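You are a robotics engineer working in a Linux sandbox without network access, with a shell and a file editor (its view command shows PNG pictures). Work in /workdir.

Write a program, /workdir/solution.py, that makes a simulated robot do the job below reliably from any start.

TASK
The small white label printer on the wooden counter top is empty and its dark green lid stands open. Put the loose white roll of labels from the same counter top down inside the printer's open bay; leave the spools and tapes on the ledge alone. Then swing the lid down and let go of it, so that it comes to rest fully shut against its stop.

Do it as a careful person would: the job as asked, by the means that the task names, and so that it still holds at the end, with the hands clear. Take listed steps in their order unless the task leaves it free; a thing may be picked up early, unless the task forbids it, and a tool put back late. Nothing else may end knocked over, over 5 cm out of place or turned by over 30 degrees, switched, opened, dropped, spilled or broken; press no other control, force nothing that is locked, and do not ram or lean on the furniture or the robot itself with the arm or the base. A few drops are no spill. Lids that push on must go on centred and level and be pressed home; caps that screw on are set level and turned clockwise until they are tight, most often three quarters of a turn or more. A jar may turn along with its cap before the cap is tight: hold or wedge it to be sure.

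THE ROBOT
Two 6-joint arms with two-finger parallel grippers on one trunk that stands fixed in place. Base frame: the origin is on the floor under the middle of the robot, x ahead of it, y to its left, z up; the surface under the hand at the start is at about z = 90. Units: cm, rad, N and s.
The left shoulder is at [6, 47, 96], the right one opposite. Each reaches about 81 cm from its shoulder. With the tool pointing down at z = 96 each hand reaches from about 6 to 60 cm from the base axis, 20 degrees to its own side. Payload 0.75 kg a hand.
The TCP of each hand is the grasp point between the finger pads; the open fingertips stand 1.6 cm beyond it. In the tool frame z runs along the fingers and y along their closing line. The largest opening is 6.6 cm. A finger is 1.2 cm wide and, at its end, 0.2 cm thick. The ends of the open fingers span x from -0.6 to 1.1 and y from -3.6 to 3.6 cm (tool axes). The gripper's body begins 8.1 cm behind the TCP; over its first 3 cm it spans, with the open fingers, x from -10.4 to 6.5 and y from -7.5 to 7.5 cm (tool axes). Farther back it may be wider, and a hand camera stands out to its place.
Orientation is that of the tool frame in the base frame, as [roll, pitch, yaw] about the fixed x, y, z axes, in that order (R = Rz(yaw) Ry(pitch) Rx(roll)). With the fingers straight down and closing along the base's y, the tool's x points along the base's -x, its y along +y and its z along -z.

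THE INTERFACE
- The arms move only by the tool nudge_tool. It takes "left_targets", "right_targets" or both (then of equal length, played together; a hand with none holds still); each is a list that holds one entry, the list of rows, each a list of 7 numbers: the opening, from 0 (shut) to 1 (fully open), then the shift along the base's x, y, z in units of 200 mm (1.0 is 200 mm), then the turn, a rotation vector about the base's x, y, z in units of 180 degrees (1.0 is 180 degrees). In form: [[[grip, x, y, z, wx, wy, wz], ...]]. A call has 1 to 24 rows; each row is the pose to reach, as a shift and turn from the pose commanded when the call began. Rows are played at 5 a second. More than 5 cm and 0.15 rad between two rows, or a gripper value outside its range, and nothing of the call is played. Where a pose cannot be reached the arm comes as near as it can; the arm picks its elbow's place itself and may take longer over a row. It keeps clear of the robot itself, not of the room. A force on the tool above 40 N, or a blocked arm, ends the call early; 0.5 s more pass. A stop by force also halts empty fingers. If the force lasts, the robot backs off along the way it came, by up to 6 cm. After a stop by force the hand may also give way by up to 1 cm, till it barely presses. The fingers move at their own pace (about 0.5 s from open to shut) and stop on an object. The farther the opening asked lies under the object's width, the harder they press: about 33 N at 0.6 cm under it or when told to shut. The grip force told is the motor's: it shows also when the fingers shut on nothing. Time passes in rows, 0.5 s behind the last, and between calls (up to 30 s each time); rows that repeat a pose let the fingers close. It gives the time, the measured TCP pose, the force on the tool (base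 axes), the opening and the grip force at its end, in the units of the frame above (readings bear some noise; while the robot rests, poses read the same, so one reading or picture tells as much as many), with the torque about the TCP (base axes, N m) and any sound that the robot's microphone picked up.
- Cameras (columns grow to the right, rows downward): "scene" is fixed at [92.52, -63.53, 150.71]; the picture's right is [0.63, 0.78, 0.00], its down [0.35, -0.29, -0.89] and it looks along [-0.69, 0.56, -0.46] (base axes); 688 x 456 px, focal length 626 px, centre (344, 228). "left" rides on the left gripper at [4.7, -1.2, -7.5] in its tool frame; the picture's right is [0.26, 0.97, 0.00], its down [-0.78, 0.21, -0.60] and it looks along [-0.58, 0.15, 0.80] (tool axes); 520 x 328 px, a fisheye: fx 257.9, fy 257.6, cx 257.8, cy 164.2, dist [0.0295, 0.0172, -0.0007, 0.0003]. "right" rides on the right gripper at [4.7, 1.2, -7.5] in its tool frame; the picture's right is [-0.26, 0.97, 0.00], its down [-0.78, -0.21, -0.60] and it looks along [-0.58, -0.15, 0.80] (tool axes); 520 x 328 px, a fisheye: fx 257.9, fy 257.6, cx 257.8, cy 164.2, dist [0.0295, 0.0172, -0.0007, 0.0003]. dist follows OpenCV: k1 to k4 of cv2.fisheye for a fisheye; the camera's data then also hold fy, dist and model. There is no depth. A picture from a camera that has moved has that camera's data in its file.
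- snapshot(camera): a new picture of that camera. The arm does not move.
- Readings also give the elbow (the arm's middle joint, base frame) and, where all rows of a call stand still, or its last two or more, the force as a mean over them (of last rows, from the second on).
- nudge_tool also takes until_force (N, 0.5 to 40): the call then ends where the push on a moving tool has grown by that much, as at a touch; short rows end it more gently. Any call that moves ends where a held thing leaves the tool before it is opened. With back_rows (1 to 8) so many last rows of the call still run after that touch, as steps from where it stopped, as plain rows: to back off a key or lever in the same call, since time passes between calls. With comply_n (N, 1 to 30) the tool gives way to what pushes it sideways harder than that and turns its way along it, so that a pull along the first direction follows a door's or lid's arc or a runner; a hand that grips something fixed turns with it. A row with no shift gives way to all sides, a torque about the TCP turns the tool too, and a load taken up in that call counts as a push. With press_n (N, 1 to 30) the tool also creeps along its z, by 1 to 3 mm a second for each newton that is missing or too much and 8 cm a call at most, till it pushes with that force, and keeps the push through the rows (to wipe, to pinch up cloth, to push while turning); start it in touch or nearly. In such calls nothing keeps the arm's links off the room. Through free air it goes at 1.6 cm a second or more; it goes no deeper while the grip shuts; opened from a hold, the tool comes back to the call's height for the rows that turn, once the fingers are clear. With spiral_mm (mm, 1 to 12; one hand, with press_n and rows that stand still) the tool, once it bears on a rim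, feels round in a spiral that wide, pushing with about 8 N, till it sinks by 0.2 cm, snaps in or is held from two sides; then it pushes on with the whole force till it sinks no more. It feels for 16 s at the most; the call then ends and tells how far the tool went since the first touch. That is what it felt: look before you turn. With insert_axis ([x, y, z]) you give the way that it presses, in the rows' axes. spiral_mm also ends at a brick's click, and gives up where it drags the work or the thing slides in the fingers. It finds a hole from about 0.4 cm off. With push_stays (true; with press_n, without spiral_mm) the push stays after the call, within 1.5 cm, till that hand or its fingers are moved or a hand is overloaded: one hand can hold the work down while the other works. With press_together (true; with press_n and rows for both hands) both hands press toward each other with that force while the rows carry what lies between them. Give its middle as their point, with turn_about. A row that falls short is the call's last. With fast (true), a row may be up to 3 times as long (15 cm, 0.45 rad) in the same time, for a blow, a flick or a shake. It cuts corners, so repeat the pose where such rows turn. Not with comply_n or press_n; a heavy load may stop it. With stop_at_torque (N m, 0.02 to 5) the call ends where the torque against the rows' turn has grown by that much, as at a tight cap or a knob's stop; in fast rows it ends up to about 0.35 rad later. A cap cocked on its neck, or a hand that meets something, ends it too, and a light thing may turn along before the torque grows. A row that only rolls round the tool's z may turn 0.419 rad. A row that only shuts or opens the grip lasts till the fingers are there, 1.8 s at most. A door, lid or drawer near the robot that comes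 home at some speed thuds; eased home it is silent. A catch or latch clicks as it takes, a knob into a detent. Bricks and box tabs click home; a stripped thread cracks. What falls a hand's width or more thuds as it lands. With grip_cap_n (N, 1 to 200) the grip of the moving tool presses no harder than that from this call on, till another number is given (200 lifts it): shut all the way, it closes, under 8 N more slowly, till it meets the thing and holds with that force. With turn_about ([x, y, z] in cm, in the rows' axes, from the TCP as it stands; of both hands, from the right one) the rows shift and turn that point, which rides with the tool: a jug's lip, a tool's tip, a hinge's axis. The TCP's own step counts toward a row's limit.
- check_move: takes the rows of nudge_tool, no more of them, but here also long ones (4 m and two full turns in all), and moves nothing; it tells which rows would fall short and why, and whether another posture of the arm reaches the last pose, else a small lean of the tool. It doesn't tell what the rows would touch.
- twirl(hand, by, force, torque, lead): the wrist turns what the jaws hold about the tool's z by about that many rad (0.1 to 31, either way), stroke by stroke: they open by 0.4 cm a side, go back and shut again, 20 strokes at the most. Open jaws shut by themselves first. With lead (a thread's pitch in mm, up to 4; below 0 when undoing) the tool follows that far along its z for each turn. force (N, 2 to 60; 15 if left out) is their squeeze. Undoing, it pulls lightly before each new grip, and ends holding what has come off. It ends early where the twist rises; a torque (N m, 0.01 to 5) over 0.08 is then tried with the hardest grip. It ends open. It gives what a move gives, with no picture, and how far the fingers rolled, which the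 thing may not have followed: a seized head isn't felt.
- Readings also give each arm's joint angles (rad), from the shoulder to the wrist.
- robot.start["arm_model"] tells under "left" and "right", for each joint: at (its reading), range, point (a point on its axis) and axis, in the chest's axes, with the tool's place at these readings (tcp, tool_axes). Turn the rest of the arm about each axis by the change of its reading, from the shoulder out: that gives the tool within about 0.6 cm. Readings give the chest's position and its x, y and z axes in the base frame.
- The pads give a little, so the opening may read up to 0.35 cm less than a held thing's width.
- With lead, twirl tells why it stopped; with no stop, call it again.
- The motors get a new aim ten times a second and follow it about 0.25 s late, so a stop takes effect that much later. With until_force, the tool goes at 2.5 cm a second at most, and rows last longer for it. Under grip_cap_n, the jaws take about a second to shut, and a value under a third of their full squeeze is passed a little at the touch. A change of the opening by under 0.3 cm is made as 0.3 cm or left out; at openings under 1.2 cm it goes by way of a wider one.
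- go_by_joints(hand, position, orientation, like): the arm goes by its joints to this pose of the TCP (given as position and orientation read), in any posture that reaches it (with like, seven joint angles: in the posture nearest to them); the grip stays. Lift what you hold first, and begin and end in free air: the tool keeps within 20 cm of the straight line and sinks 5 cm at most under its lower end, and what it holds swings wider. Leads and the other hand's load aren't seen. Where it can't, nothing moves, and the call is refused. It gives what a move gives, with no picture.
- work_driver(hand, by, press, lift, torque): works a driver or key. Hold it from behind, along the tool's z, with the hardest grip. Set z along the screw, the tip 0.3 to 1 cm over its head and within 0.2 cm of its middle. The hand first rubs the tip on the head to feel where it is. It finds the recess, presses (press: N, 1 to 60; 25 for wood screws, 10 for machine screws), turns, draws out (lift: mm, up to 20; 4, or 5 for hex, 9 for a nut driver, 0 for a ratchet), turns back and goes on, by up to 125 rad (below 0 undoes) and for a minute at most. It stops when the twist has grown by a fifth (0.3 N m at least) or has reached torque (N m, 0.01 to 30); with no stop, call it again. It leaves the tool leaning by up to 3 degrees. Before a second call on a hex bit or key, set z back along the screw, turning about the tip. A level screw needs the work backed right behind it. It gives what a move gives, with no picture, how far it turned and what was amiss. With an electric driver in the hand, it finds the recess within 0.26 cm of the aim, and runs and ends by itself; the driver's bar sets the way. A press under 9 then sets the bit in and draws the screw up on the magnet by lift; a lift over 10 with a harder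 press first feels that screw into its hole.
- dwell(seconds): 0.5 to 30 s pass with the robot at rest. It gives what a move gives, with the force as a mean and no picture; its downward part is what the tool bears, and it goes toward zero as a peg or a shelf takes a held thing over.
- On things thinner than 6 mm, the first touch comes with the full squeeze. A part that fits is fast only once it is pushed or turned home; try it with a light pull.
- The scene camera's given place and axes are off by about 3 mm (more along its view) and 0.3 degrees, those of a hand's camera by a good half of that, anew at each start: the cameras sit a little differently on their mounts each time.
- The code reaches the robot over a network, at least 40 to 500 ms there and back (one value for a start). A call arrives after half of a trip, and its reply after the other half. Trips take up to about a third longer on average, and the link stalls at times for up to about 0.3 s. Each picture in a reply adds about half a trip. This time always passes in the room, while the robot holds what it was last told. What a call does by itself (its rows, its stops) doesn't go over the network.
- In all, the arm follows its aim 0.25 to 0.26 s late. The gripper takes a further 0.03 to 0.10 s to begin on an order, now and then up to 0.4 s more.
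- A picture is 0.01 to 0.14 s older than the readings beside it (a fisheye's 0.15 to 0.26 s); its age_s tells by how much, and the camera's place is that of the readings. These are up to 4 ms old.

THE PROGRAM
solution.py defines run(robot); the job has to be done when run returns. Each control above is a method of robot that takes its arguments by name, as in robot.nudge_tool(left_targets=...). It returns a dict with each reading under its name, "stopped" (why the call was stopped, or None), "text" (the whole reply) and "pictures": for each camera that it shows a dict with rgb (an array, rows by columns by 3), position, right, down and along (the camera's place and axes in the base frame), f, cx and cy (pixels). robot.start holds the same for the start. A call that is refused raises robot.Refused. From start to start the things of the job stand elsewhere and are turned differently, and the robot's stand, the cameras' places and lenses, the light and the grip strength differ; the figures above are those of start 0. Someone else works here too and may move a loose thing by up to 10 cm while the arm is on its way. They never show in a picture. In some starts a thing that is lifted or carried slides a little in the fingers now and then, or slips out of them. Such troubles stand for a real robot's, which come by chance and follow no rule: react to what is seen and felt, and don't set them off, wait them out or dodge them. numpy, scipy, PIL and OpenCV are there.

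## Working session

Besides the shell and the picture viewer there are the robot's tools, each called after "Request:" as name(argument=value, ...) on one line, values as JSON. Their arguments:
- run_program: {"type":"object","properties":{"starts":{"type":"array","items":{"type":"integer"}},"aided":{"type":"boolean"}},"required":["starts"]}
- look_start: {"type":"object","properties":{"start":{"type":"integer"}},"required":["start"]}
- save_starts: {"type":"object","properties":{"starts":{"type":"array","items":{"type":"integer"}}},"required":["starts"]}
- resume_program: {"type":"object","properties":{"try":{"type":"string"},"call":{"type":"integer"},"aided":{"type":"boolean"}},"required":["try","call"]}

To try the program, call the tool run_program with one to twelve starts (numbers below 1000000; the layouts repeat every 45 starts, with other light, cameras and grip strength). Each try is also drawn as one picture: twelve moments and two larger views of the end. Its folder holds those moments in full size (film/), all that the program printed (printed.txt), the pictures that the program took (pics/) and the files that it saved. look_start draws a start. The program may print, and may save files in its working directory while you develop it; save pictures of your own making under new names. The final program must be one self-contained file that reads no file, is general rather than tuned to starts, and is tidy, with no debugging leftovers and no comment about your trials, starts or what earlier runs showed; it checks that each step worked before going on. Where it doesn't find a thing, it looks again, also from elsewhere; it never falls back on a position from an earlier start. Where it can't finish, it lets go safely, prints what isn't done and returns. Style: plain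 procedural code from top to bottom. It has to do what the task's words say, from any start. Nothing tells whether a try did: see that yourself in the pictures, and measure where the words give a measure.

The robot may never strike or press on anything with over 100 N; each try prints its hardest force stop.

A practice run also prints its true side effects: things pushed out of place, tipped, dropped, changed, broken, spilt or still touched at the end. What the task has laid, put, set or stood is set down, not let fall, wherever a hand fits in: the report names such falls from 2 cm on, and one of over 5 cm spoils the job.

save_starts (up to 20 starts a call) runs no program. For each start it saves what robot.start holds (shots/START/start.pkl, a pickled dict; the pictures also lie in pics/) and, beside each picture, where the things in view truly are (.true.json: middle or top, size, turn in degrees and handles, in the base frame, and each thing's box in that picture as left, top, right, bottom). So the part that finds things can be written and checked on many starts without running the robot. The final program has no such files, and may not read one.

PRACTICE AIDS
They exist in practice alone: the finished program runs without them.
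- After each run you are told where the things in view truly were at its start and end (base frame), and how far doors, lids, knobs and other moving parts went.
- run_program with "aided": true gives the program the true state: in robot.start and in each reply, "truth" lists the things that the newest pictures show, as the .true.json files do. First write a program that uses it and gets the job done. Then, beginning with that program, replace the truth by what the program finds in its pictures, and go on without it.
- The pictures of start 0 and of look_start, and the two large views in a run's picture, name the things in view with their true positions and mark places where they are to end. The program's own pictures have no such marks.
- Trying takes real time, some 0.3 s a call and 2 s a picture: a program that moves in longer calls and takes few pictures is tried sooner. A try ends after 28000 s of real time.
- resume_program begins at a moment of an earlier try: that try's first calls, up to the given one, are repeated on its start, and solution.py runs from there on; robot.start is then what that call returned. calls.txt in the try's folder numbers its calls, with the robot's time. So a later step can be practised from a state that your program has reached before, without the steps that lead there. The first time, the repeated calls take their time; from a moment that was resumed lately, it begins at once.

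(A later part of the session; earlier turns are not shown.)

```bash
cd /workdir; cat runs/010_start13/dbg.txt | cut -c1-210
```

```text
   0.0  > find_printer
   0.0   look 0 scene T roll [48.2, 9.8, 92.7] 0 lid 97.9 [59.4, -3.0, 99.3]
   0.0   search [53.24 -3.11] [ 0.47 99.93] 0.58
   0.0  > find_roll
   0.0   look 1 scene T roll [48.2, 9.8, 92.7] 0 lid 97.9 [59.4, -3.0, 99.3]
   0.0   standing_roll [48.12  9.69 95.54]
   0.0  < find_roll [48.12  9.69 95.54]
   0.0  > inspect_printer left
   5.5   gl l [-8.23  5.83 18.29] miss [ 0.13  0.08 -0.71] lean 29 d 58.2 F 28 w 6.59 
   8.1   look 2 left T roll [48.2, 9.8, 92.7] 0 lid 97.9 [59.4, -3.0, 99.3]
   8.1   register [-1.49  1.9   1.58] [-0.33  0.36  0.11] lid 98.6 share 0.77
   8.1  > pick left [48.12  9.69 95.54]
  11.1   gl l [-9.33 15.78 15.61] miss [ 0.15 -0.34 -1.06] lean 17 d 54.3 F 24 w 6.59 
  13.4   look 3 left T roll [48.2, 9.8, 92.7] 0 lid 97.9 [59.4, -3.0, 99.3]
  13.4   standing_roll [47.93  9.84 95.32]
  16.1   gl l [-7.95 12.76 12.57] miss [-0.27  0.21  2.  ] lean 20 d 54.1 F 7 w 4.2 
  17.5   gl l [-7.82 12.58 10.09] miss [-0.14  0.03 -0.48] lean 17 d 54.3 F 22 w 4.2 
  21.0   look 4 left T roll [48.9, 18.5, 92.7] 0 lid 97.9 [59.4, -3.0, 99.3]
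  21.0   standing_roll None
  21.0   SETBACK the roll is not where it was
  23.5  gl l [-7.92 12.58 18.57] miss [-0.15  0.11  0.57] lean 19 d 58.0 F 28 w 4.2 
  23.5  > find_roll
  23.5   look 5 scene T roll [48.9, 18.5, 92.7] 0 lid 97.9 [59.4, -3.0, 99.3]
  23.5   standing_roll [48.7  18.31 95.49]
  23.5  < find_roll [48.7  18.31 95.49]
  23.5  > inspect_printer left
  26.3   gl l [-7.94  5.68 19.  ] miss [ 0.43 -0.06  0.  ] lean 29 d 58.9 F 31 w 4.2 
  29.0   look 6 left T roll [48.9, 18.5, 92.7] 0 lid 97.9 [59.4, -3.0, 99.3]
  29.0   register [-1.44  1.91  1.58] [-0.34  0.3   0.12] lid 98.5 share 0.78
  29.0  > pick left [48.7  18.31 95.49]
  31.8   gl l [-9.62 22.19 16.01] miss [ 0.22 -0.11 -0.61] lean 17 d 50.4 F 19 w 6.59 
  33.0   look 7 left T roll [48.9, 18.5, 92.7] 0 lid 97.9 [59.4, -3.0, 99.3]
  33.0   standing_roll [48.74 18.48 95.32]
  35.6   gl l [-6.81 20.14 12.23] miss [-0.49  0.06  1.66] lean 19 d 50.4 F 6 w 4.2 
  36.9   gl l [-6.41 20.07 10.28] miss [-0.09 -0.01 -0.29] lean 18 d 50.2 F 5 w 4.2 
  38.1   look 8 left T roll [48.9, 18.5, 92.7] 0 lid 97.9 [59.4, -3.0, 99.3]
  38.1   standing_roll [48.68 18.42 95.39]
  40.0   gl l [-5.84 19.78  8.44] miss [0.13 0.03 0.14] lean 18 d 49.9 F 7 w 4.2 
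  41.3   look 9 left T roll [48.9, 18.5, 92.7] 0 lid 97.9 [59.4, -3.0, 99.3]
  41.3   standing_roll [48.66 18.39 95.41]
  43.6   gl l [-5.57 19.5   6.55] miss [0.08 0.01 0.2 ] lean 18 d 49.5 F 6 w 4.2 
  48.0   look 10 left T roll [48.9, 18.2, 92.8] 0 lid 97.9 [59.4, -3.0, 99.3]
  48.0   held [0.22 2.03 0.23] [-0.27 -0.03 -0.96]  centre [-4.36 21.27  2.66] tilt 3 true-est [-0.14 -0.07  0.14] w 2.53
  50.1   gl l [-5.81 19.66  6.37] miss [-0.28  0.16 -1.32] lean 16 d 49.8 F 14 w 2.53 
  51.6   gl l [-5.53 19.41  7.04] miss [ 0.   -0.08 -0.65] lean 17 d 50.2 F 10 w 2.53 
  55.6   look 11 left T roll [49.1, 18.1, 94.8] 1 lid 97.9 [59.4, -3.0, 99.3]
  55.6   held [0.12 2.14 0.25] [-0.29 -0.   -0.96]  centre [-4.21 21.23  4.7 ] tilt 1 true-est [-0.09 -0.13  0.1 ] w 2.53
  55.6  > pass_on left
  59.1   gl l [-15.03   9.52   8.83] miss [0.07 0.13 0.86] lean 18 d 50.9 F 12 w 2.43 
  62.6   look 12 left T roll [40.0, 7.4, 95.3] 5 lid 97.9 [59.4, -3.0, 99.3]
  62.6   held [0.26 2.02 0.28] [-0.2  -0.04 -0.98]  centre [-13.44  10.53   5.15] tilt 6 true-est [ 0.04 -0.13  0.15] w 2.43
  62.6   > set_down left -0.86 [39.65  7.57 90.  ]
  64.5    gl l [-15.13   9.45   6.63] miss [-0.23  0.09 -0.27] lean 11 d 52.4 F 21 w 2.43 
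  67.2    > let_go left
  70.9     gl l [-14.74   9.64   7.55] miss [ 0.13  0.17 -1.58] lean 11 d 53.0 F 9 w 3.34 
  72.4     gl l [-14.83   9.42   8.24] miss [ 0.04 -0.05 -0.89] lean 11 d 53.2 F 7 w 3.34 
  75.5     gl l [-15.17   9.74  15.56] miss [-0.05 -0.31  0.33] lean 13 d 55.7 F 8 w 3.34 
  75.5  > inspect_printer right
  76.8   gl l [-15.28   9.91  19.41] miss [-0.11  0.17  1.41] lean 15 d 57.1 F 22 w 3.34 
  80.5   gl l [-22.54  50.39  26.29] miss [0.25 0.06 0.46] lean 1 d 46.8 F 8 w 3.34 
  84.5   gl r [-7.73 -5.45 18.73] miss [ 0.16 -0.27 -0.27] lean 20 d 58.1 F 27 w 6.59 
  87.1   look 13 right T roll [40.1, 7.4, 92.7] 0 lid 97.9 [59.4, -3.0, 99.3]
  87.1   register [ 0.43 -1.18  0.71] [-0.23  0.25  0.22] lid 98.0 share 0.85
  87.1  > pick right [39.65  7.57 95.5 ]
  89.8   gl r [-19.35   6.57  14.55] miss [-0.2   0.26 -1.63] lean 26 d 55.8 F 10 w 6.59 
  90.9   gl r [-19.38   6.59  15.46] miss [-0.23  0.28 -0.72] lean 27 d 55.8 F 10 w 6.59 
  92.2   look 14 right T roll [40.1, 7.4, 92.7] 0 lid 97.9 [59.4, -3.0, 99.3]
  92.2   standing_roll [40.14  7.37 95.67]
  94.9   gl r [-16.    10.26  13.24] miss [-0.1  -0.28  2.45] lean 29 d 58.2 F 8 w 4.2 
  96.3   gl r [-15.87  10.46  10.64] miss [ 0.03 -0.07 -0.15] lean 27 d 58.2 F 8 w 4.2 
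  97.5   look 15 right T roll [40.1, 7.4, 92.7] 0 lid 97.9 [59.4, -3.0, 99.3]
  97.5   standing_roll [40.03  7.42 95.58]
  99.6   gl r [-15.47  11.14   8.27] miss [ 0.06 -0.18 -0.17] lean 26 d 58.4 F 17 w 4.2 
 103.2   look 16 right T roll [40.1, 7.4, 92.7] 0 lid 97.9 [59.4, -3.0, 99.3]
 103.2   standing_roll [39.97  7.43 95.62]
 105.5   gl r [-15.25  11.92   7.25] miss [-0.02  0.    0.64] lean 27 d 58.4 F 7 w 4.2 
 120.9   look 17 right T roll [40.1, 7.3, 92.8] 1 lid 97.9 [59.4, -3.0, 99.3]
 120.9   held [ 0.54 -2.11  0.4 ] [-0.4   0.04 -0.91]  centre [-13.21  10.59   2.9 ] tilt 3 true-est [-0.09 -0.29 -0.1 ] w 2.77
 123.1   gl r [-15.01  11.89   6.32] miss [-0.04 -0.06 -1.93] lean 27 d 58.4 F 20 w 2.75 
 124.9   gl r [-14.91  11.76   6.8 ] miss [ 0.06 -0.19 -1.45] lean 26 d 58.6 F 16 w 2.56 
 126.4   gl r [-14.77  11.8    6.76] miss [ 0.2  -0.15 -1.49] lean 27 d 58.4 F 35 w 2.56 
 128.0   gl r [-14.83  11.82   7.74] miss [ 0.14 -0.13 -0.51] lean 28 d 58.5 F 9 w 2.56 
 130.3   look 18 right T roll [40.2, 7.9, 94.9] 9 lid 97.9 [59.4, -3.0, 99.3]
 130.3   held [ 0.48 -2.26  0.56] [-0.3   0.01 -0.95]  centre [-12.97  11.14   4.96] tilt 11 true-est [-0.23 -0.24 -0.06] w 2.56
 130.3  > put_in_bay right
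 133.1   !! stopped in row 7 (right hand): the held thing left the tool; the commanded pose is now the measured one [] [7.4, 12.3, 6.3]
 133.1   gl r [-15.14  12.05  14.95] miss [ 0.26  0.56 -3.87] lean 36 d 58.6 F 16 w 0.0 STOPPED
 133.1   SETBACK the arm was stopped
 134.7  gl r [-14.89  12.4   15.92] miss [ 0.24  0.35 -2.08] lean 38 d 58.5 F 34 w 0.0 
 136.0  gl r [-15.06  12.1   18.11] miss [0.08 0.05 0.11] lean 40 d 58.4 F 34 w 0.0 
 136.0  > inspect_printer right
 138.4   gl r [-8.24 -5.14 20.  ] miss [-0.36  0.04  1.  ] lean 21 d 58.6 F 5 w 0.0 
 144.1   look 19 right T roll [38.5, 12.0, 92.7] 0 lid 97.9 [59.4, -3.0, 99.3]
 144.1   register [ 0.41 -1.28  0.62] [-0.26  0.27  0.21] lid 97.9 share 0.84
 144.1  > roll_in_bay {}
 144.1   standing_roll None
 144.1  < roll_in_bay False
 144.1  > find_roll
 144.1   look 20 scene T roll [38.5, 12.0, 92.7] 0 lid 97.9 [59.4, -3.0, 99.3]
 144.1   standing_roll [38.28 11.81 95.52]
 144.1  < find_roll [38.28 11.81 95.52]
 144.1  > inspect_printer left
 148.9   gl r [-22.89 -43.93  25.56] miss [ 0.66 -0.2  -0.3 ] lean 1 d 46.9 F 14 w 6.59 
 153.1   gl l [-8.8   5.83 18.48] miss [-0.44  0.08 -0.52] lean 29 d 58.0 F 28 w 3.34 
 155.8   look 21 left T roll [38.5, 12.0, 92.7] 0 lid 97.9 [59.4, -3.0, 99.3]
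 155.8   register [-1.49  1.93  1.71] [-0.34  0.35  0.09] lid 98.7 share 0.79
 155.8  > pick left [38.28 11.81 95.52]
 158.6   gl l [-19.38  16.82  16.  ] miss [ 0.58 -0.32 -0.65] lean 17 d 47.9 F 17 w 6.59 
 159.8   look 22 left T roll [38.5, 12.0, 92.7] 0 lid 97.9 [59.4, -3.0, 99.3]
 159.8   standing_roll [38.39 11.89 95.34]
 162.4   gl l [-17.25  14.34  12.11] miss [-0.23  0.25  1.51] lean 20 d 47.5 F 7 w 4.2 
 163.8   gl l [-16.95  14.22  10.45] miss [ 0.07  0.13 -0.15] lean 18 d 47.3 F 5 w 4.2 
 165.0   look 23 left T roll [38.5, 12.0, 92.7] 0 lid 97.9 [59.4, -3.0, 99.3]
 165.0   standing_roll [38.3  11.87 95.31]
 166.9   gl l [-16.88  13.75   8.35] miss [-0.09  0.04  0.13] lean 18 d 46.8 F 7 w 4.2 
 168.1   look 24 left T roll [38.5, 12.0, 92.7] 0 lid 97.9 [59.4, -3.0, 99.3]
 168.1   standing_roll [38.25 11.89 95.35]
 170.6   gl l [-16.7   13.31   6.32] miss [-0.14 -0.12  0.03] lean 18 d 46.3 F 7 w 4.2 
 174.9   look 25 left T roll [38.5, 11.7, 92.8] 0 lid 97.9 [59.4, -3.0, 99.3]
 174.9   held [0.27 2.06 0.29] [-0.27 -0.02 -0.96]  centre [-14.85  14.85   2.6 ] tilt 3 true-est [-0.05 -0.15  0.2 ] w 2.53
 177.1   gl l [-16.53  13.53   6.5 ] miss [-0.12  0.14 -1.2 ] lean 17 d 46.8 F 13 w 2.53 
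 178.6   gl l [-16.22  13.39   7.08] miss [ 0.19  0.   -0.62] lean 17 d 47.1 F 10 w 2.53 
 182.4   look 26 left T roll [38.5, 11.7, 95.0] 1 lid 97.9 [59.4, -3.0, 99.3]
 182.4   held [0.27 2.03 0.28] [-0.26 -0.02 -0.96]  centre [-14.86  14.79   4.89] tilt 4 true-est [-0.04 -0.09  0.11] w 2.53
 182.4  > pass_on left
 184.9   gl l [-15.15   9.66   9.37] miss [-0.23  0.31  1.29] lean 17 d 51.4 F 21 w 2.53 
 186.0   gl l [-14.97   9.49   7.96] miss [-0.05  0.14 -0.12] lean 15 d 51.6 F 19 w 2.53 
 187.3   look 27 left T roll [39.9, 7.7, 95.0] 3 lid 97.9 [59.4, -3.0, 99.3]
 187.3   held [0.26 2.04 0.26] [-0.27 -0.02 -0.96]  centre [-13.55  10.88   4.86] tilt 0 true-est [ 0.05 -0.18  0.14] w 2.53
 187.3   > set_down left -0.86 [39.65  7.57 90.  ]
 195.4    > let_go left
 198.9     gl l [-15.19   9.79   7.77] miss [-0.11  0.11 -1.25] lean 15 d 51.4 F 8 w 3.31 
 200.4     gl l [-14.98   9.5    9.05] miss [ 0.1  -0.18  0.03] lean 16 d 51.8 F 10 w 3.31 
 202.2     gl l [-15.3   10.06  15.04] miss [ 0.25 -0.28  0.08] lean 16 d 54.1 F 8 w 3.31 
 202.2  > inspect_printer right
 203.5   gl l [-15.4   10.25  18.74] miss [-0.1   0.19  0.74] lean 17 d 55.6 F 11 w 3.31 
 207.3   gl l [-22.46  50.14  26.66] miss [ 0.33 -0.18  0.83] lean 0 d 47.1 F 8 w 3.31 
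 211.2   gl r [-7.91 -4.99 19.02] miss [-0.03  0.19  0.02] lean 20 d 58.7 F 28 w 6.59 
 213.8   look 28 right T roll [39.9, 7.6, 92.7] 0 lid 97.9 [59.4, -3.0, 99.3]
 213.8   register [ 0.46 -1.13  0.78] [-0.24  0.24  0.22] lid 98.0 share 0.84
 213.8  > pick right [39.65  7.57 95.5 ]
 216.7   gl r [-18.97   6.34  14.38] miss [ 0.18  0.03 -1.81] lean 26 d 55.7 F 20 w 6.59 
 217.8   gl r [-19.11   6.36  15.42] miss [ 0.04  0.05 -0.77] lean 27 d 55.8 F 8 w 6.59 
 219.0   look 29 right T roll [39.9, 7.6, 92.7] 0 lid 97.9 [59.4, -3.0, 99.3]
 219.0   standing_roll [39.94  7.57 95.63]
 221.8   gl r [-16.59  10.5   13.28] miss [-0.48 -0.22  2.52] lean 30 d 58.0 F 12 w 4.2 
 223.1   gl r [-16.15  10.72  10.73] miss [-0.05 -0.   -0.03] lean 27 d 58.3 F 29 w 4.2 
 224.3   look 30 right T roll [39.9, 7.6, 92.7] 0 lid 97.9 [59.4, -3.0, 99.3]
 224.3   standing_roll [39.86  7.6  95.63]
 226.4   gl r [-15.63  11.26   8.75] miss [ 0.09 -0.21  0.23] lean 27 d 58.3 F 6 w 4.2 
 232.3   look 31 right T roll [39.9, 7.6, 92.7] 0 lid 97.9 [59.4, -3.0, 99.3]
 232.3   standing_roll [39.81  7.62 95.6 ]
 234.8   gl r [-15.44  12.04   7.28] miss [-0.05 -0.04  0.67] lean 27 d 58.4 F 6 w 4.2 
 250.0   look 32 right T roll [39.8, 7.6, 92.8] 1 lid 97.9 [59.4, -3.0, 99.3]
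 250.0   held [ 0.52 -2.11  0.48] [-0.4   0.05 -0.92]  centre [-13.46  10.87   2.91] tilt 4 true-est [-0.14 -0.27 -0.11] w 2.7
 252.1   gl r [-15.27  12.08   6.37] miss [ 0.   -0.06 -1.96] lean 27 d 58.5 F 3 w 2.68 
 253.8   gl r [-15.27  11.92   6.7 ] miss [ 0.   -0.22 -1.63] lean 27 d 58.4 F 15 w 2.53 
 255.4   gl r [-15.11  12.12   7.29] miss [ 0.16 -0.02 -1.04] lean 28 d 58.5 F 9 w 2.53 
 258.0   look 33 right T roll [40.2, 7.9, 94.4] 7 lid 97.9 [59.4, -3.0, 99.3]
 258.0   held [ 0.51 -2.16  0.53] [-0.36  0.02 -0.93]  centre [-13.14  11.14   4.51] tilt 8 true-est [-0.06 -0.24 -0.11] w 2.53
 258.0  > put_in_bay right
 261.2   gl r [-15.08  12.13  18.27] miss [ 0.29  0.53 -0.47] lean 39 d 59.0 F 9 w 2.53 
 264.8   look 34 right T roll [40.1, 7.9, 105.3] 18 lid 97.9 [59.4, -3.0, 99.3]
 264.8   held [ 0.51 -2.11  0.54] [-0.36  0.02 -0.93]  centre [-13.16  11.04  15.35] tilt 19 true-est [-0.14 -0.14 -0.05] w 2.53
 268.5   gl r [-2.09  1.16 20.22] miss [-0.38  0.01  1.15] lean 43 d 58.5 F 12 w 2.53 
 269.7   gl r [-1.76  1.05 20.13] miss [-0.05 -0.1   1.06] lean 43 d 58.5 F 12 w 2.53 
 273.1   look 35 right T roll [53.2, -3.4, 105.5] 21 lid 97.9 [59.4, -3.0, 99.3]
 273.1   held [ 0.47 -2.17  0.55] [-0.35  0.02 -0.94]  centre [-0.17 -0.19 15.41] tilt 21 true-est [-0.03 -0.21  0.09] w 2.53
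 275.1   gl r [-1.8   1.13 17.31] miss [-0.15 -0.16  0.44] lean 40 d 58.4 F 5 w 2.53 
 279.3   gl r [-1.51  1.38 14.14] miss [ 0.   -0.04  0.3 ] lean 37 d 58.3 F 18 w 2.53 
 281.6   gl r [-1.18  1.54 11.08] miss [ 0.02  0.01 -0.04] lean 34 d 58.4 F 18 w 2.53 
 282.8   look 36 right T roll [53.5, -3.2, 97.5] 13 lid 97.9 [59.4, -3.0, 99.3]
 282.8   held [ 0.45 -2.18  0.59] [-0.35  0.01 -0.94]  centre [0.06 0.   7.44] tilt 13 true-est [ 0.04 -0.2   0.06] w 2.53
 282.8   > set_down right 0.39 [53.64 -3.11 91.3 ]
 285.1    gl r [-0.76  1.58  9.6 ] miss [0.04 0.02 0.23] lean 33 d 58.5 F 6 w 2.53 
 286.8    gl r [-0.68  1.61  8.29] miss [0.07 0.01 0.17] lean 32 d 58.4 F 15 w 2.53 
 286.8    > let_go right
 290.9     gl r [-1.38  0.79  8.21] miss [ 0.38 -0.1  -2.76] lean 30 d 58.2 F 10 w 3.31 
 292.8     gl r [-1.88  0.83 10.78] miss [-0.12 -0.06 -0.19] lean 31 d 58.2 F 15 w 3.33 
 294.5     gl r [-3.91 -0.22 16.17] miss [ 0.17  0.36 -0.01] lean 32 d 58.5 F 8 w 3.33 
 294.5  > inspect_printer right
 295.9   gl r [-3.87 -0.29 17.99] miss [ 0.05 -0.07 -0.01] lean 34 d 58.6 F 6 w 3.33 
 297.4   gl r [-8.08 -4.59 19.73] miss [-0.2   0.6   0.73] lean 21 d 58.8 F 8 w 3.33 
 300.2   look 37 right T roll [53.1, -4.0, 94.1] 1 lid 97.9 [59.4, -3.0, 99.3]
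 300.2   register [ 0.46 -1.19  0.8 ] [-0.27  0.26  0.24] lid 97.8 share 0.86
 300.2  > roll_in_bay {}
 300.2   standing_roll [53.   -4.14 96.92]
 300.2  < roll_in_bay True
 300.2  > shut_lid
 300.2   > inspect_printer right
 304.5    look 38 right T roll [53.1, -4.0, 94.1] 1 lid 97.9 [59.4, -3.0, 99.3]
 304.5    register [ 0.44 -1.16  0.71] [-0.25  0.24  0.24] lid 98.0 share 0.84
 304.5   > draw_lid_down right
 308.3    gl r [  4.1  -12.19  22.51] miss [-0.34 -0.81  1.67] lean 80 d 51.7 F 18 w 6.59 
 309.4    gl r [  4.65 -11.65  21.08] miss [ 0.21 -0.26  0.24] lean 78 d 51.9 F 18 w 6.59 
 311.8    gl r [ 6.8  -3.76 19.01] miss [-0.05  0.18 -0.17] lean 78 d 55.6 F 22 w 6.59 
 316.5    gl r [-4.13 -3.95 12.94] miss [ 0.49 -0.   -1.64] lean 77 d 44.5 F 18 w 6.59 
 318.0    gl r [-4.55 -3.8  14.52] miss [ 0.07  0.15 -0.06] lean 78 d 44.4 F 18 w 6.59 
 320.0   gl r [-5.29 -5.31 20.58] miss [-0.13  0.34 -0.35] lean 78 d 45.3 F 8 w 6.59 
 320.0   > inspect_printer right
 323.2    gl r [-8.28 -5.64 21.26] miss [-0.4  -0.46  2.26] lean 22 d 58.8 F 29 w 6.59 
 324.4    gl r [-8.17 -5.05 19.59] miss [-0.29  0.13  0.59] lean 21 d 58.6 F 7 w 6.59 
 326.9    look 39 right T roll [53.1, -4.0, 94.1] 1 lid 15.0 [59.4, -3.0, 99.3]
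 326.9    register [ 0.46 -1.11  0.79] [-0.22  0.25  0.26] lid 15.5 share 0.81
 326.9   > press_lid right
 328.9    gl r [-7.42 -4.58 20.95] miss [ 0.68  0.49 -2.57] lean 26 d 58.3 F 33 w 6.59 
 330.0    gl r [-7.99 -5.14 23.34] miss [ 0.11 -0.08 -0.18] lean 27 d 58.4 F 7 w 6.59 
 333.7    gl r [-3.51 -0.94 21.04] miss [-0.7  -0.5   1.58] lean 38 d 57.9 F 13 w 0.0 
 334.8    gl r [-2.6  -0.4  19.22] miss [ 0.2   0.05 -0.24] lean 37 d 58.3 F 29 w 0.0 
 337.7    gl r [-4.19 -0.4  13.03] miss [ 0.16 -0.11 -0.26] lean 27 d 57.8 F 14 w 0.0 
 339.5    gl r [-4.24 -0.34 12.04] miss [ 0.3  -0.05  0.02] lean 28 d 57.2 F 25 w 0.0 
 341.2    gl r [-4.33 -0.45 12.05] miss [ 0.25 -0.16  0.51] lean 29 d 56.8 F 30 w 0.0 
 342.8    gl r [-4.35 -0.44 12.04] miss [ 0.23 -0.16  0.49] lean 29 d 56.7 F 24 w 0.0 
 344.3    gl r [-4.72 -0.55 12.1 ] miss [-0.13 -0.27  0.56] lean 28 d 56.8 F 18 w 0.0 
 345.8    gl r [-4.62 -0.37 12.07] miss [-0.04 -0.09  0.47] lean 28 d 57.0 F 22 w 0.0 
 347.4    gl r [-4.61 -0.33 12.02] miss [-0.03 -0.05  0.45] lean 28 d 57.0 F 24 w 0.0 
 348.9    !!  ['heard: click'] [2.5, -2.2, 16.6]
 348.9    gl r [-4.6  -0.24 11.7 ] miss [-0.02  0.04  0.18] lean 28 d 56.8 F 17 w 0.0 
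 351.1   gl r [-5.6   0.13 14.94] miss [-0.34  1.04 -4.52] lean 28 d 58.0 F 8 w 0.0 
 352.8   gl r [-5.29 -0.35 19.15] miss [-0.03  0.57 -0.31] lean 31 d 58.7 F 8 w 0.0 
 352.8   > inspect_printer right
 354.6    gl r [-7.82 -5.42 19.47] miss [ 0.07 -0.23  0.47] lean 21 d 58.6 F 8 w 0.0 
 357.6    look 40 right T roll [53.1, -4.0, 94.1] 1 lid -0.0 [59.4, -2.9, 99.3]
 357.6    register [ 0.6  -1.68  0.77] [-0.35  0.21  0.16] lid 0.3 share 0.74
 361.9  gl r [-23.44 -44.2   27.74] miss [ 0.11 -0.47  1.88] lean 1 d 48.4 F 12 w 6.55 
 361.9  look 41 scene T roll [53.1, -4.0, 94.1] 1 lid -0.0 [59.4, -2.9, 99.3]
 361.9  register [-0.26 -0.72 -0.27] [-0.17 -0.03  0.19] lid 0.0 share 0.85
```

```bash
cd /workdir && for s in 27; do cut -c1-200 runs/010_start$s/dbg.txt; done; echo; sed -n '/> shut_lid/,$p' runs/010_start11/dbg.txt | cut -c1-200
```

```text
   0.0  > find_printer
   0.0   look 0 scene T roll [44.7, 7.8, 92.7] 0 lid 97.9 [64.4, -8.0, 99.3]
   0.0   search [58.04 -7.76] [ 0.45 99.34] 0.75
   0.0  > find_roll
   0.0   look 1 scene T roll [44.7, 7.8, 92.7] 0 lid 97.9 [64.4, -8.0, 99.3]
   0.0   standing_roll [44.45  8.05 95.52]
   0.0  < find_roll [44.45  8.05 95.52]
   0.0  > inspect_printer left
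   5.0   gl l [-12.75  11.04  18.3 ] miss [ 0.02  0.27 -0.7 ] lean 29 d 58.0 F 32 w 6.6 
   7.2   look 2 left T roll [44.7, 7.8, 92.7] 0 lid 97.9 [64.4, -8.0, 99.3]
   7.2   register [-0.32 -2.24 -0.23] [-0.76 -0.04  0.02] lid 98.1 share 0.73
   7.2  > pick left [44.45  8.05 95.52]
   9.3   gl l [-18.51  17.21  15.64] miss [ 0.16 -0.61 -1.02] lean 17 d 54.1 F 23 w 6.6 
  10.3   gl l [-18.83  17.88  16.6 ] miss [-0.17  0.06 -0.06] lean 18 d 53.7 F 26 w 6.6 
  11.4   look 3 left T roll [44.7, 7.8, 92.7] 0 lid 97.9 [64.4, -8.0, 99.3]
  11.4   standing_roll [44.31  7.93 95.57]
  13.8   gl l [-16.06  14.96  12.7 ] miss [-0.19  0.26  1.88] lean 20 d 54.4 F 10 w 4.2 
  15.0   gl l [-15.76  14.86  10.63] miss [ 0.11  0.16 -0.19] lean 18 d 54.3 F 4 w 4.2 
  16.1   look 4 left T roll [44.7, 7.8, 92.7] 0 lid 97.9 [64.4, -8.0, 99.3]
  16.1   standing_roll [44.25  7.97 95.48]
  17.6   gl l [-15.56  14.35   8.5 ] miss [ 0.04 -0.03  0.11] lean 18 d 53.9 F 7 w 4.2 
  18.7   look 5 left T roll [44.7, 7.8, 92.7] 0 lid 97.9 [64.4, -8.0, 99.3]
  18.7   standing_roll [44.21  7.99 95.49]
  21.1   gl l [-15.39  14.15   6.5 ] miss [-0.04  0.05  0.06] lean 18 d 53.4 F 9 w 4.2 
  25.0   look 6 left T roll [44.8, 7.4, 92.8] 1 lid 97.9 [64.4, -8.0, 99.3]
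  25.0   held [0.11 2.18 0.25] [-0.25 -0.05 -0.97]  centre [-13.56  15.43   2.77] tilt 4 true-est [-0.04 -0.03  0.03] w 2.44
  26.8   gl l [-15.45  14.08   6.83] miss [-0.13  0.14 -0.97] lean 17 d 53.9 F 24 w 2.43 
  29.1   look 7 left T roll [44.9, 7.4, 94.3] 1 lid 97.9 [64.4, -8.0, 99.3]
  29.1   held [0.12 2.17 0.26] [-0.25 -0.05 -0.97]  centre [-13.55  15.42   4.3 ] tilt 4 true-est [ 0.05 -0.02 -0.  ] w 2.43
  29.1  > pass_on left
  31.3   gl l [-15.03   9.39   8.7 ] miss [ 0.11 -0.    0.55] lean 16 d 58.4 F 29 w 2.43 
  34.4   look 8 left T roll [45.0, 2.7, 94.8] 3 lid 97.9 [64.4, -8.0, 99.3]
  34.4   held [0.12 2.14 0.21] [-0.26 -0.05 -0.96]  centre [-13.52  10.81   4.84] tilt 0 true-est [ 0.12 -0.11 -0.04] w 2.43
  34.4   > set_down left -0.85 [44.46  2.93 90.  ]
  37.3    > let_go left
  41.0     gl l [-15.49   9.64   7.86] miss [-0.14 -0.05 -1.05] lean 14 d 58.3 F 27 w 3.32 
  45.0     gl l [-15.49  10.3   14.17] miss [ 0.06 -0.27 -0.34] lean 20 d 58.5 F 11 w 3.32 
  45.0  > inspect_printer right
  46.4   gl l [-15.3   10.27  18.48] miss [ 0.19 -0.03  0.48] lean 27 d 58.5 F 23 w 3.32 
  50.5   gl l [-27.29  55.19  27.51] miss [0.26 0.26 1.77] lean 1 d 48.7 F 10 w 3.32 
  54.1   gl r [-8.06 -5.31 18.53] miss [-0.17 -0.13 -0.47] lean 20 d 58.1 F 32 w 6.6 
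  56.4   look 9 right T roll [44.9, 2.7, 92.7] 0 lid 97.9 [64.4, -8.0, 99.3]
  56.4   register [ 0.48  1.16 -0.59] [-0.06 -0.31 -0.21] lid 98.1 share 0.76
  56.4  > pick right [44.46  2.93 95.5 ]
  58.9   gl r [-19.02   7.59  14.7 ] miss [ 0.39  0.44 -1.55] lean 25 d 56.0 F 28 w 6.6 
  59.9   gl r [-19.27   7.41  15.88] miss [ 0.14  0.26 -0.37] lean 26 d 56.0 F 26 w 6.6 
  61.0   look 10 right T roll [44.9, 2.7, 92.7] 0 lid 97.9 [64.4, -8.0, 99.3]
  61.0   standing_roll [44.45  3.01 95.52]
  63.4   gl r [-16.93  10.65  12.39] miss [-0.68 -0.63  1.73] lean 26 d 57.8 F 18 w 4.2 
  64.6   gl r [-16.16  11.3   10.66] miss [0.09 0.02 0.  ] lean 25 d 58.3 F 34 w 4.2 
  65.7   look 11 right T roll [44.9, 2.7, 92.7] 0 lid 97.9 [64.4, -8.0, 99.3]
  65.7   standing_roll [44.38  2.95 95.38]
  67.5   gl r [-15.78  11.79   8.76] miss [ 0.06 -0.04  0.51] lean 25 d 58.3 F 8 w 4.2 
  71.6   look 12 right T roll [44.9, 2.7, 92.7] 0 lid 97.9 [64.4, -8.0, 99.3]
  71.6   standing_roll [44.34  2.92 95.34]
  73.6   gl r [-15.54  12.37   6.97] miss [-0.05  0.08  0.67] lean 24 d 58.3 F 6 w 4.2 
  84.1   look 13 right T roll [44.5, 2.6, 92.8] 1 lid 97.9 [64.4, -8.0, 99.3]
  84.1   held [ 0.42 -1.89 -0.1 ] [-0.32  0.03 -0.95]  centre [-14.02  10.68   2.62] tilt 4 true-est [ 0.12 -0.08  0.18] w 2.49
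  85.9   gl r [-15.3   12.19   6.46] miss [ 0.11  0.11 -0.98] lean 23 d 58.6 F 19 w 2.49 
  87.3   !! stopped in row 3 (right hand): the force on the tool passed its limit at 40 N (the readings are from after the [] [-7.5, -9.4, -5.1]
  87.3   gl r [-15.42  12.09   6.05] miss [-0.01  0.01 -1.39] lean 23 d 58.5 F 13 w 2.49 STOPPED
  88.7   gl r [-15.39  12.06   6.37] miss [ 0.02 -0.02 -1.07] lean 23 d 58.6 F 21 w 2.49 
  89.9   !! stopped in row 3 (right hand): the force on the tool passed its limit at 40 N (the readings are from after the [] [-7.4, -9.6, -4.7]
  89.9   gl r [-15.38  12.13   6.13] miss [ 0.03  0.05 -1.31] lean 23 d 58.5 F 13 w 2.49 STOPPED
  91.3   gl r [-15.33  12.05   6.13] miss [ 0.08 -0.03 -1.31] lean 23 d 58.5 F 5 w 2.49 
  92.7   gl r [-15.31  12.07   6.67] miss [ 0.1  -0.01 -0.77] lean 23 d 58.6 F 14 w 2.49 
  93.8   look 14 right T roll [44.6, 2.6, 94.1] 2 lid 97.9 [64.4, -8.0, 99.3]
  93.8   held [ 0.43 -1.85 -0.13] [-0.32  0.03 -0.95]  centre [-13.94  10.73   3.98] tilt 5 true-est [ 0.14 -0.13  0.12] w 2.49
  93.8  > put_in_bay right
  95.1   !! stopped in row 3 (right hand): the force on the tool passed its limit at 40 N (the readings are from after the [] [-15.7, -24.2, -8.4]
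  95.1   gl r [-15.41  12.17   7.33] miss [  0.22   0.61 -10.78] lean 24 d 58.5 F 30 w 2.49 STOPPED
  95.1   SETBACK the arm was stopped
  96.5  !! stopped in row 5 (right hand): the force on the tool passed its limit at 40 N (the readings are from after the [] [-8.6, -11.7, -3.9]
  96.5  gl r [-15.27  12.38   8.43] miss [ 0.14  0.21 -9.57] lean 26 d 58.4 F 15 w 2.49 STOPPED
  97.9  !! stopped in row 4 (right hand): the force on the tool passed its limit at 40 N (the readings are from after the [] [0.7, 3.0, 2.1]
  97.9  gl r [-15.26  12.42   8.96] miss [ 0.15  0.25 -9.04] lean 27 d 58.3 F 4 w 2.49 STOPPED
 100.1  gl r [-15.15  12.8   15.66] miss [ 0.26  0.63 -2.34] lean 35 d 58.6 F 12 w 2.49 
 101.3  gl r [-15.43  12.32  18.38] miss [-0.02  0.15  0.38] lean 37 d 58.5 F 21 w 2.48 
 101.3  > put_in_bay right
 104.8   gl r [-5.77  0.53 19.78] miss [-0.03 -0.51  1.89] lean 35 d 58.5 F 22 w 2.48 
 106.0   gl r [-5.77  0.72 18.48] miss [-0.03 -0.32  0.59] lean 33 d 58.5 F 37 w 2.48 
 108.1   look 15 right T roll [54.5, -7.9, 105.7] 12 lid 97.9 [64.4, -8.0, 99.3]
 108.1   held [ 0.42 -1.92 -0.12] [-0.3   0.03 -0.95]  centre [-3.96 -0.01 15.6 ] tilt 16 true-est [0.06 0.11 0.1 ] w 2.48
 110.4   gl r [-1.78  1.26 18.57] miss [-0.09  0.05  0.04] lean 42 d 58.3 F 4 w 2.48 
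 111.5   look 16 right T roll [58.1, -8.0, 105.5] 21 lid 97.9 [64.4, -8.0, 99.3]
 111.5   held [ 0.44 -1.95 -0.14] [-0.31  0.03 -0.95]  centre [-0.51 -0.01 15.59] tilt 23 true-est [ 0.21  0.01 -0.09] w 2.48
 113.2   gl r [-1.67  1.5  16.21] miss [-0.11  0.17 -0.11] lean 39 d 58.3 F 11 w 2.48 
 115.0   gl r [-1.46  1.47 12.83] miss [-0.05  0.03 -0.44] lean 35 d 58.4 F 37 w 2.48 
 116.7   gl r [-0.95  1.43 10.9 ] miss [-0.02 -0.08  0.32] lean 34 d 58.4 F 17 w 2.38 
 117.8   look 17 right T roll [58.9, -8.0, 97.8] 20 lid 97.9 [64.4, -8.0, 99.3]
 117.8   held [ 0.46 -1.81 -0.12] [-0.25  0.03 -0.97]  centre [0.17 0.09 7.84] tilt 19 true-est [ 0.33 -0.09 -0.04] w 2.38
 117.8   > set_down right 0.39 [58.24 -7.76 91.3 ]
 119.6    gl r [-0.85  1.35  8.85] miss [-0.1   0.02 -0.1 ] lean 32 d 58.4 F 24 w 2.38 
 121.0    > let_go right
 124.4     gl r [-1.35  0.73  8.35] miss [ 0.35  0.18 -2.35] lean 30 d 58.3 F 36 w 3.28 
 126.0     gl r [-1.59  0.44 10.55] miss [ 0.11 -0.11 -0.15] lean 31 d 58.2 F 33 w 3.28 
 127.7     gl r [-3.42 -1.03 15.82] miss [ 0.25  0.02 -0.16] lean 31 d 58.3 F 10 w 3.28 
 127.7  > inspect_printer right
 128.9   gl r [-3.47 -0.86 17.82] miss [-0.05  0.17 -0.18] lean 33 d 58.5 F 8 w 3.28 
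 130.3   gl r [-7.64 -5.07 19.66] miss [0.24 0.12 0.66] lean 21 d 58.8 F 10 w 3.28 
 132.8   look 18 right T roll [58.2, -8.6, 94.1] 1 lid 97.9 [64.4, -8.0, 99.3]
 132.8   register [ 0.56  1.07 -0.65] [-0.08 -0.31 -0.28] lid 98.4 share 0.82
 132.8  > roll_in_bay {}
 132.8   standing_roll [57.93 -8.36 96.96]
 132.8  < roll_in_bay True
 132.8  > shut_lid
 132.8   > inspect_printer right
 136.6    look 19 right T roll [58.2, -8.6, 94.1] 1 lid 97.9 [64.4, -8.0, 99.3]
 136.6    register [ 0.58  1.16 -0.64] [-0.07 -0.32 -0.23] lid 98.3 share 0.84
 136.6   > draw_lid_down right
 140.0    gl r [  3.57 -11.38  22.42] miss [-0.75 -0.17  1.6 ] lean 80 d 54.4 F 24 w 6.58 
 141.0    gl r [  4.31 -11.43  20.92] miss [-0.01 -0.22  0.1 ] lean 78 d 54.6 F 26 w 6.58 
 143.2    gl r [ 7.18 -3.96 18.94] miss [ 0.19 -0.11 -0.22] lean 78 d 58.3 F 32 w 6.58 
 148.0    gl r [-4.27 -3.77 13.04] miss [ 0.34  0.18 -1.54] lean 77 d 47.0 F 23 w 6.58 
 149.2    gl r [-4.59 -3.78 14.22] miss [ 0.02  0.17 -0.36] lean 77 d 47.0 F 12 w 6.58 
 151.0   gl r [-5.08 -5.64 20.59] miss [ 0.12  0.   -0.06] lean 78 d 48.0 F 9 w 6.58 
 151.0   > inspect_printer right
 154.0    gl r [-8.49 -5.39 21.44] miss [-0.6  -0.21  2.44] lean 22 d 58.9 F 32 w 6.58 
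 155.1    gl r [-7.98 -5.13 19.47] miss [-0.1   0.06  0.47] lean 21 d 58.5 F 10 w 6.58 
 157.4    look 20 right T roll [58.2, -8.6, 94.1] 1 lid 24.1 [64.4, -8.0, 99.3]
 157.4    register [ 0.64  1.28 -0.66] [ 0.01 -0.33 -0.28] lid 24.0 share 0.79
 157.4   > press_lid right
 159.0    gl r [-7.41 -4.74 20.69] miss [ 0.48  0.41 -2.63] lean 25 d 58.3 F 20 w 6.58 
 160.0    gl r [-7.64 -5.15 23.08] miss [ 0.26  0.   -0.24] lean 28 d 58.5 F 11 w 6.58 
 163.4    gl r [-2.3  -0.85 22.61] miss [-0.7  -0.4   2.07] lean 44 d 58.2 F 10 w 0.0 
 164.6    gl r [-1.52 -0.66 20.21] miss [ 0.08 -0.2  -0.33] lean 41 d 58.4 F 35 w 0.0 
 168.0    gl r [-4.17 -0.11 12.93] miss [ 0.21  0.15 -0.36] lean 28 d 58.1 F 20 w 0.0 
 169.6    gl r [-4.31 -0.16 11.59] miss [ 0.26  0.09 -0.43] lean 28 d 57.3 F 35 w 0.0 
 171.0    gl r [-4.44 -0.43 11.62] miss [ 0.17 -0.18  0.53] lean 29 d 56.9 F 35 w 0.0 
 172.4    gl r [-4.46 -0.43 11.59] miss [ 0.15 -0.18  0.47] lean 29 d 56.7 F 30 w 0.0 
 173.8    gl r [-4.49 -0.48 11.57] miss [ 0.12 -0.23  0.48] lean 29 d 56.7 F 18 w 0.0 
 175.2    gl r [-4.86 -0.55 11.6 ] miss [-0.25 -0.3   0.53] lean 28 d 56.8 F 23 w 0.0 
 176.8    gl r [-4.73 -0.24 11.5 ] miss [-0.12  0.01  0.4 ] lean 28 d 57.0 F 27 w 0.0 
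 178.2    gl r [-4.64 -0.14 11.38] miss [-0.03  0.11  0.38] lean 28 d 56.9 F 18 w 0.0 
 179.7    !!  ['heard: click'] [12.2, 8.0, 23.5]
 179.7    gl r [-4.66 -0.12 11.14] miss [-0.05  0.13  0.26] lean 28 d 56.8 F 28 w 0.0 
 181.7   gl r [-5.5  -0.11 14.58] miss [-0.11  0.6  -4.32] lean 28 d 58.0 F 12 w 0.0 
 183.1   gl r [-5.32 -0.29 18.37] miss [ 0.07  0.43 -0.53] lean 31 d 58.6 F 11 w 0.0 
 183.1   > inspect_printer right
 184.5    gl r [-7.65 -5.25 20.01] miss [ 0.23 -0.06  1.01] lean 22 d 58.6 F 31 w 0.0 
 188.2    look 21 right T roll [58.2, -8.6, 94.1] 1 lid -0.0 [64.4, -8.0, 99.3]
 188.2    register [ 0.66  0.86 -0.71] [-0.14 -0.35 -0.23] lid 0.1 share 0.81
 192.2  gl r [-28.23 -39.33  27.96] miss [ 0.1  -0.27  2.12] lean 2 d 48.3 F 17 w 6.6 
 193.2  gl r [-28.59 -39.18  25.72] miss [-0.26 -0.12 -0.12] lean 1 d 46.5 F 17 w 6.6 
 193.2  look 22 scene T roll [58.2, -8.6, 94.1] 1 lid -0.0 [64.4, -8.0, 99.3]
 193.2  register [-0.27 -0.35 -0.09] [-0.03  0.09  0.2 ] lid 0.2 share 0.91

  92.9  > shut_lid
  92.9   > inspect_printer left
  96.6    look 19 left T roll [47.5, 7.0, 94.1] 1 lid 98.6 [54.4, 7.0, 99.3]
  96.6    register [ 2.77 -2.49 -2.79] [ 0.74  0.27 -0.12] lid 98.6 share 0.7
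  96.6   > draw_lid_down left
 100.0    gl l [ 4.09 11.33 21.34] miss [-0.44 -0.06  0.54] lean 79 d 45.2 F 16 w 6.59 
 102.2    gl l [ 6.91  4.24 19.19] miss [-0.04  0.29  0.05] lean 78 d 48.9 F 20 w 6.59 
 106.9    gl l [-3.85  3.88 13.86] miss [ 0.77 -0.07 -0.72] lean 77 d 38.1 F 16 w 6.59 
 108.7   gl l [-4.88  5.46 19.41] miss [-0.41 -0.27 -0.89] lean 77 d 38.9 F 9 w 6.59 
 108.7   > inspect_printer left
 111.7    gl l [-8.18  5.53 20.74] miss [-0.3   0.34  1.74] lean 21 d 53.8 F 23 w 6.59 
 112.7    gl l [-7.94  4.96 19.72] miss [-0.06 -0.23  0.72] lean 21 d 53.8 F 10 w 6.59 
 115.0    look 20 left T roll [47.5, 7.0, 94.1] 1 lid 20.7 [54.4, 7.0, 99.3]
 115.0    register [ 2.9  -2.32 -2.73] [ 0.76  0.21 -0.1 ] lid 20.8 share 0.77
 115.0   > press_lid left
 116.6    gl l [-7.9   5.13 23.14] miss [ 0.03  0.21 -0.43] lean 20 d 56.0 F 27 w 6.59 
 120.0    gl l [-1.83  0.23 20.01] miss [-0.03 -0.05 -0.27] lean 27 d 57.1 F 28 w 0.0 
 122.9    gl l [-4.    0.   12.08] miss [ 0.34 -0.28 -1.21] lean 27 d 51.9 F 24 w 0.0 
 124.1    gl l [-4.2   0.28 13.24] miss [ 0.14 -0.   -0.05] lean 28 d 51.8 F 21 w 0.0 
 125.9    gl l [-4.6   0.43 12.03] miss [-0.07  0.15  0.01] lean 28 d 51.0 F 23 w 0.0 
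 127.3    gl l [-4.59  0.41 11.96] miss [-0.02  0.13  0.43] lean 28 d 50.8 F 18 w 0.0 
 128.7    gl l [-4.53  0.32 11.92] miss [0.04 0.04 0.46] lean 29 d 50.6 F 18 w 0.0 
 130.1    gl l [-4.56  0.34 11.93] miss [0.01 0.06 0.51] lean 29 d 50.6 F 6 w 0.0 
 131.5    gl l [-4.76  0.45 11.91] miss [-0.19  0.17  0.48] lean 28 d 50.7 F 13 w 0.0 
 132.9    gl l [-4.71  0.34 11.86] miss [-0.14  0.06  0.45] lean 28 d 50.8 F 20 w 0.0 
 134.3    gl l [-4.63  0.23 11.8 ] miss [-0.06 -0.05  0.44] lean 28 d 50.9 F 21 w 0.0 
 135.7    gl l [-4.44  0.03 11.82] miss [ 0.13 -0.25  0.52] lean 29 d 50.9 F 17 w 0.0 
 137.1    !!  ['heard: click'] [2.5, -2.9, 14.0]
 137.1    gl l [-4.42  0.07 11.51] miss [ 0.15 -0.21  0.19] lean 29 d 50.7 F 15 w 0.0 
 139.2   gl l [-5.18  0.84 15.46] miss [-0.09  0.06 -3.8 ] lean 25 d 53.2 F 12 w 0.0 
 140.7   gl l [-4.77  0.44 18.87] miss [ 0.31 -0.34 -0.39] lean 28 d 54.3 F 8 w 0.0 
 140.7   > inspect_printer left
 142.3    gl l [-7.92  4.99 20.09] miss [-0.04 -0.19  1.09] lean 21 d 53.7 F 23 w 0.0 
 146.0    look 21 left T roll [47.5, 6.9, 94.1] 1 lid -0.0 [54.4, 7.0, 99.3]
 146.0    register [ 3.01 -2.99 -2.67] [ 0.62  0.15 -0.22] lid -0.0 share 0.67
 149.9  gl l [-18.74  40.03  26.69] miss [0.28 0.24 0.88] lean 1 d 47.7 F 10 w 6.59 
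 149.9  look 22 scene lid -0.0 [54.4, 7.0, 99.3]
 149.9  register [-0.17 -0.66  0.08] [-0.2   0.12  0.25] lid 0.3 share 0.86
```

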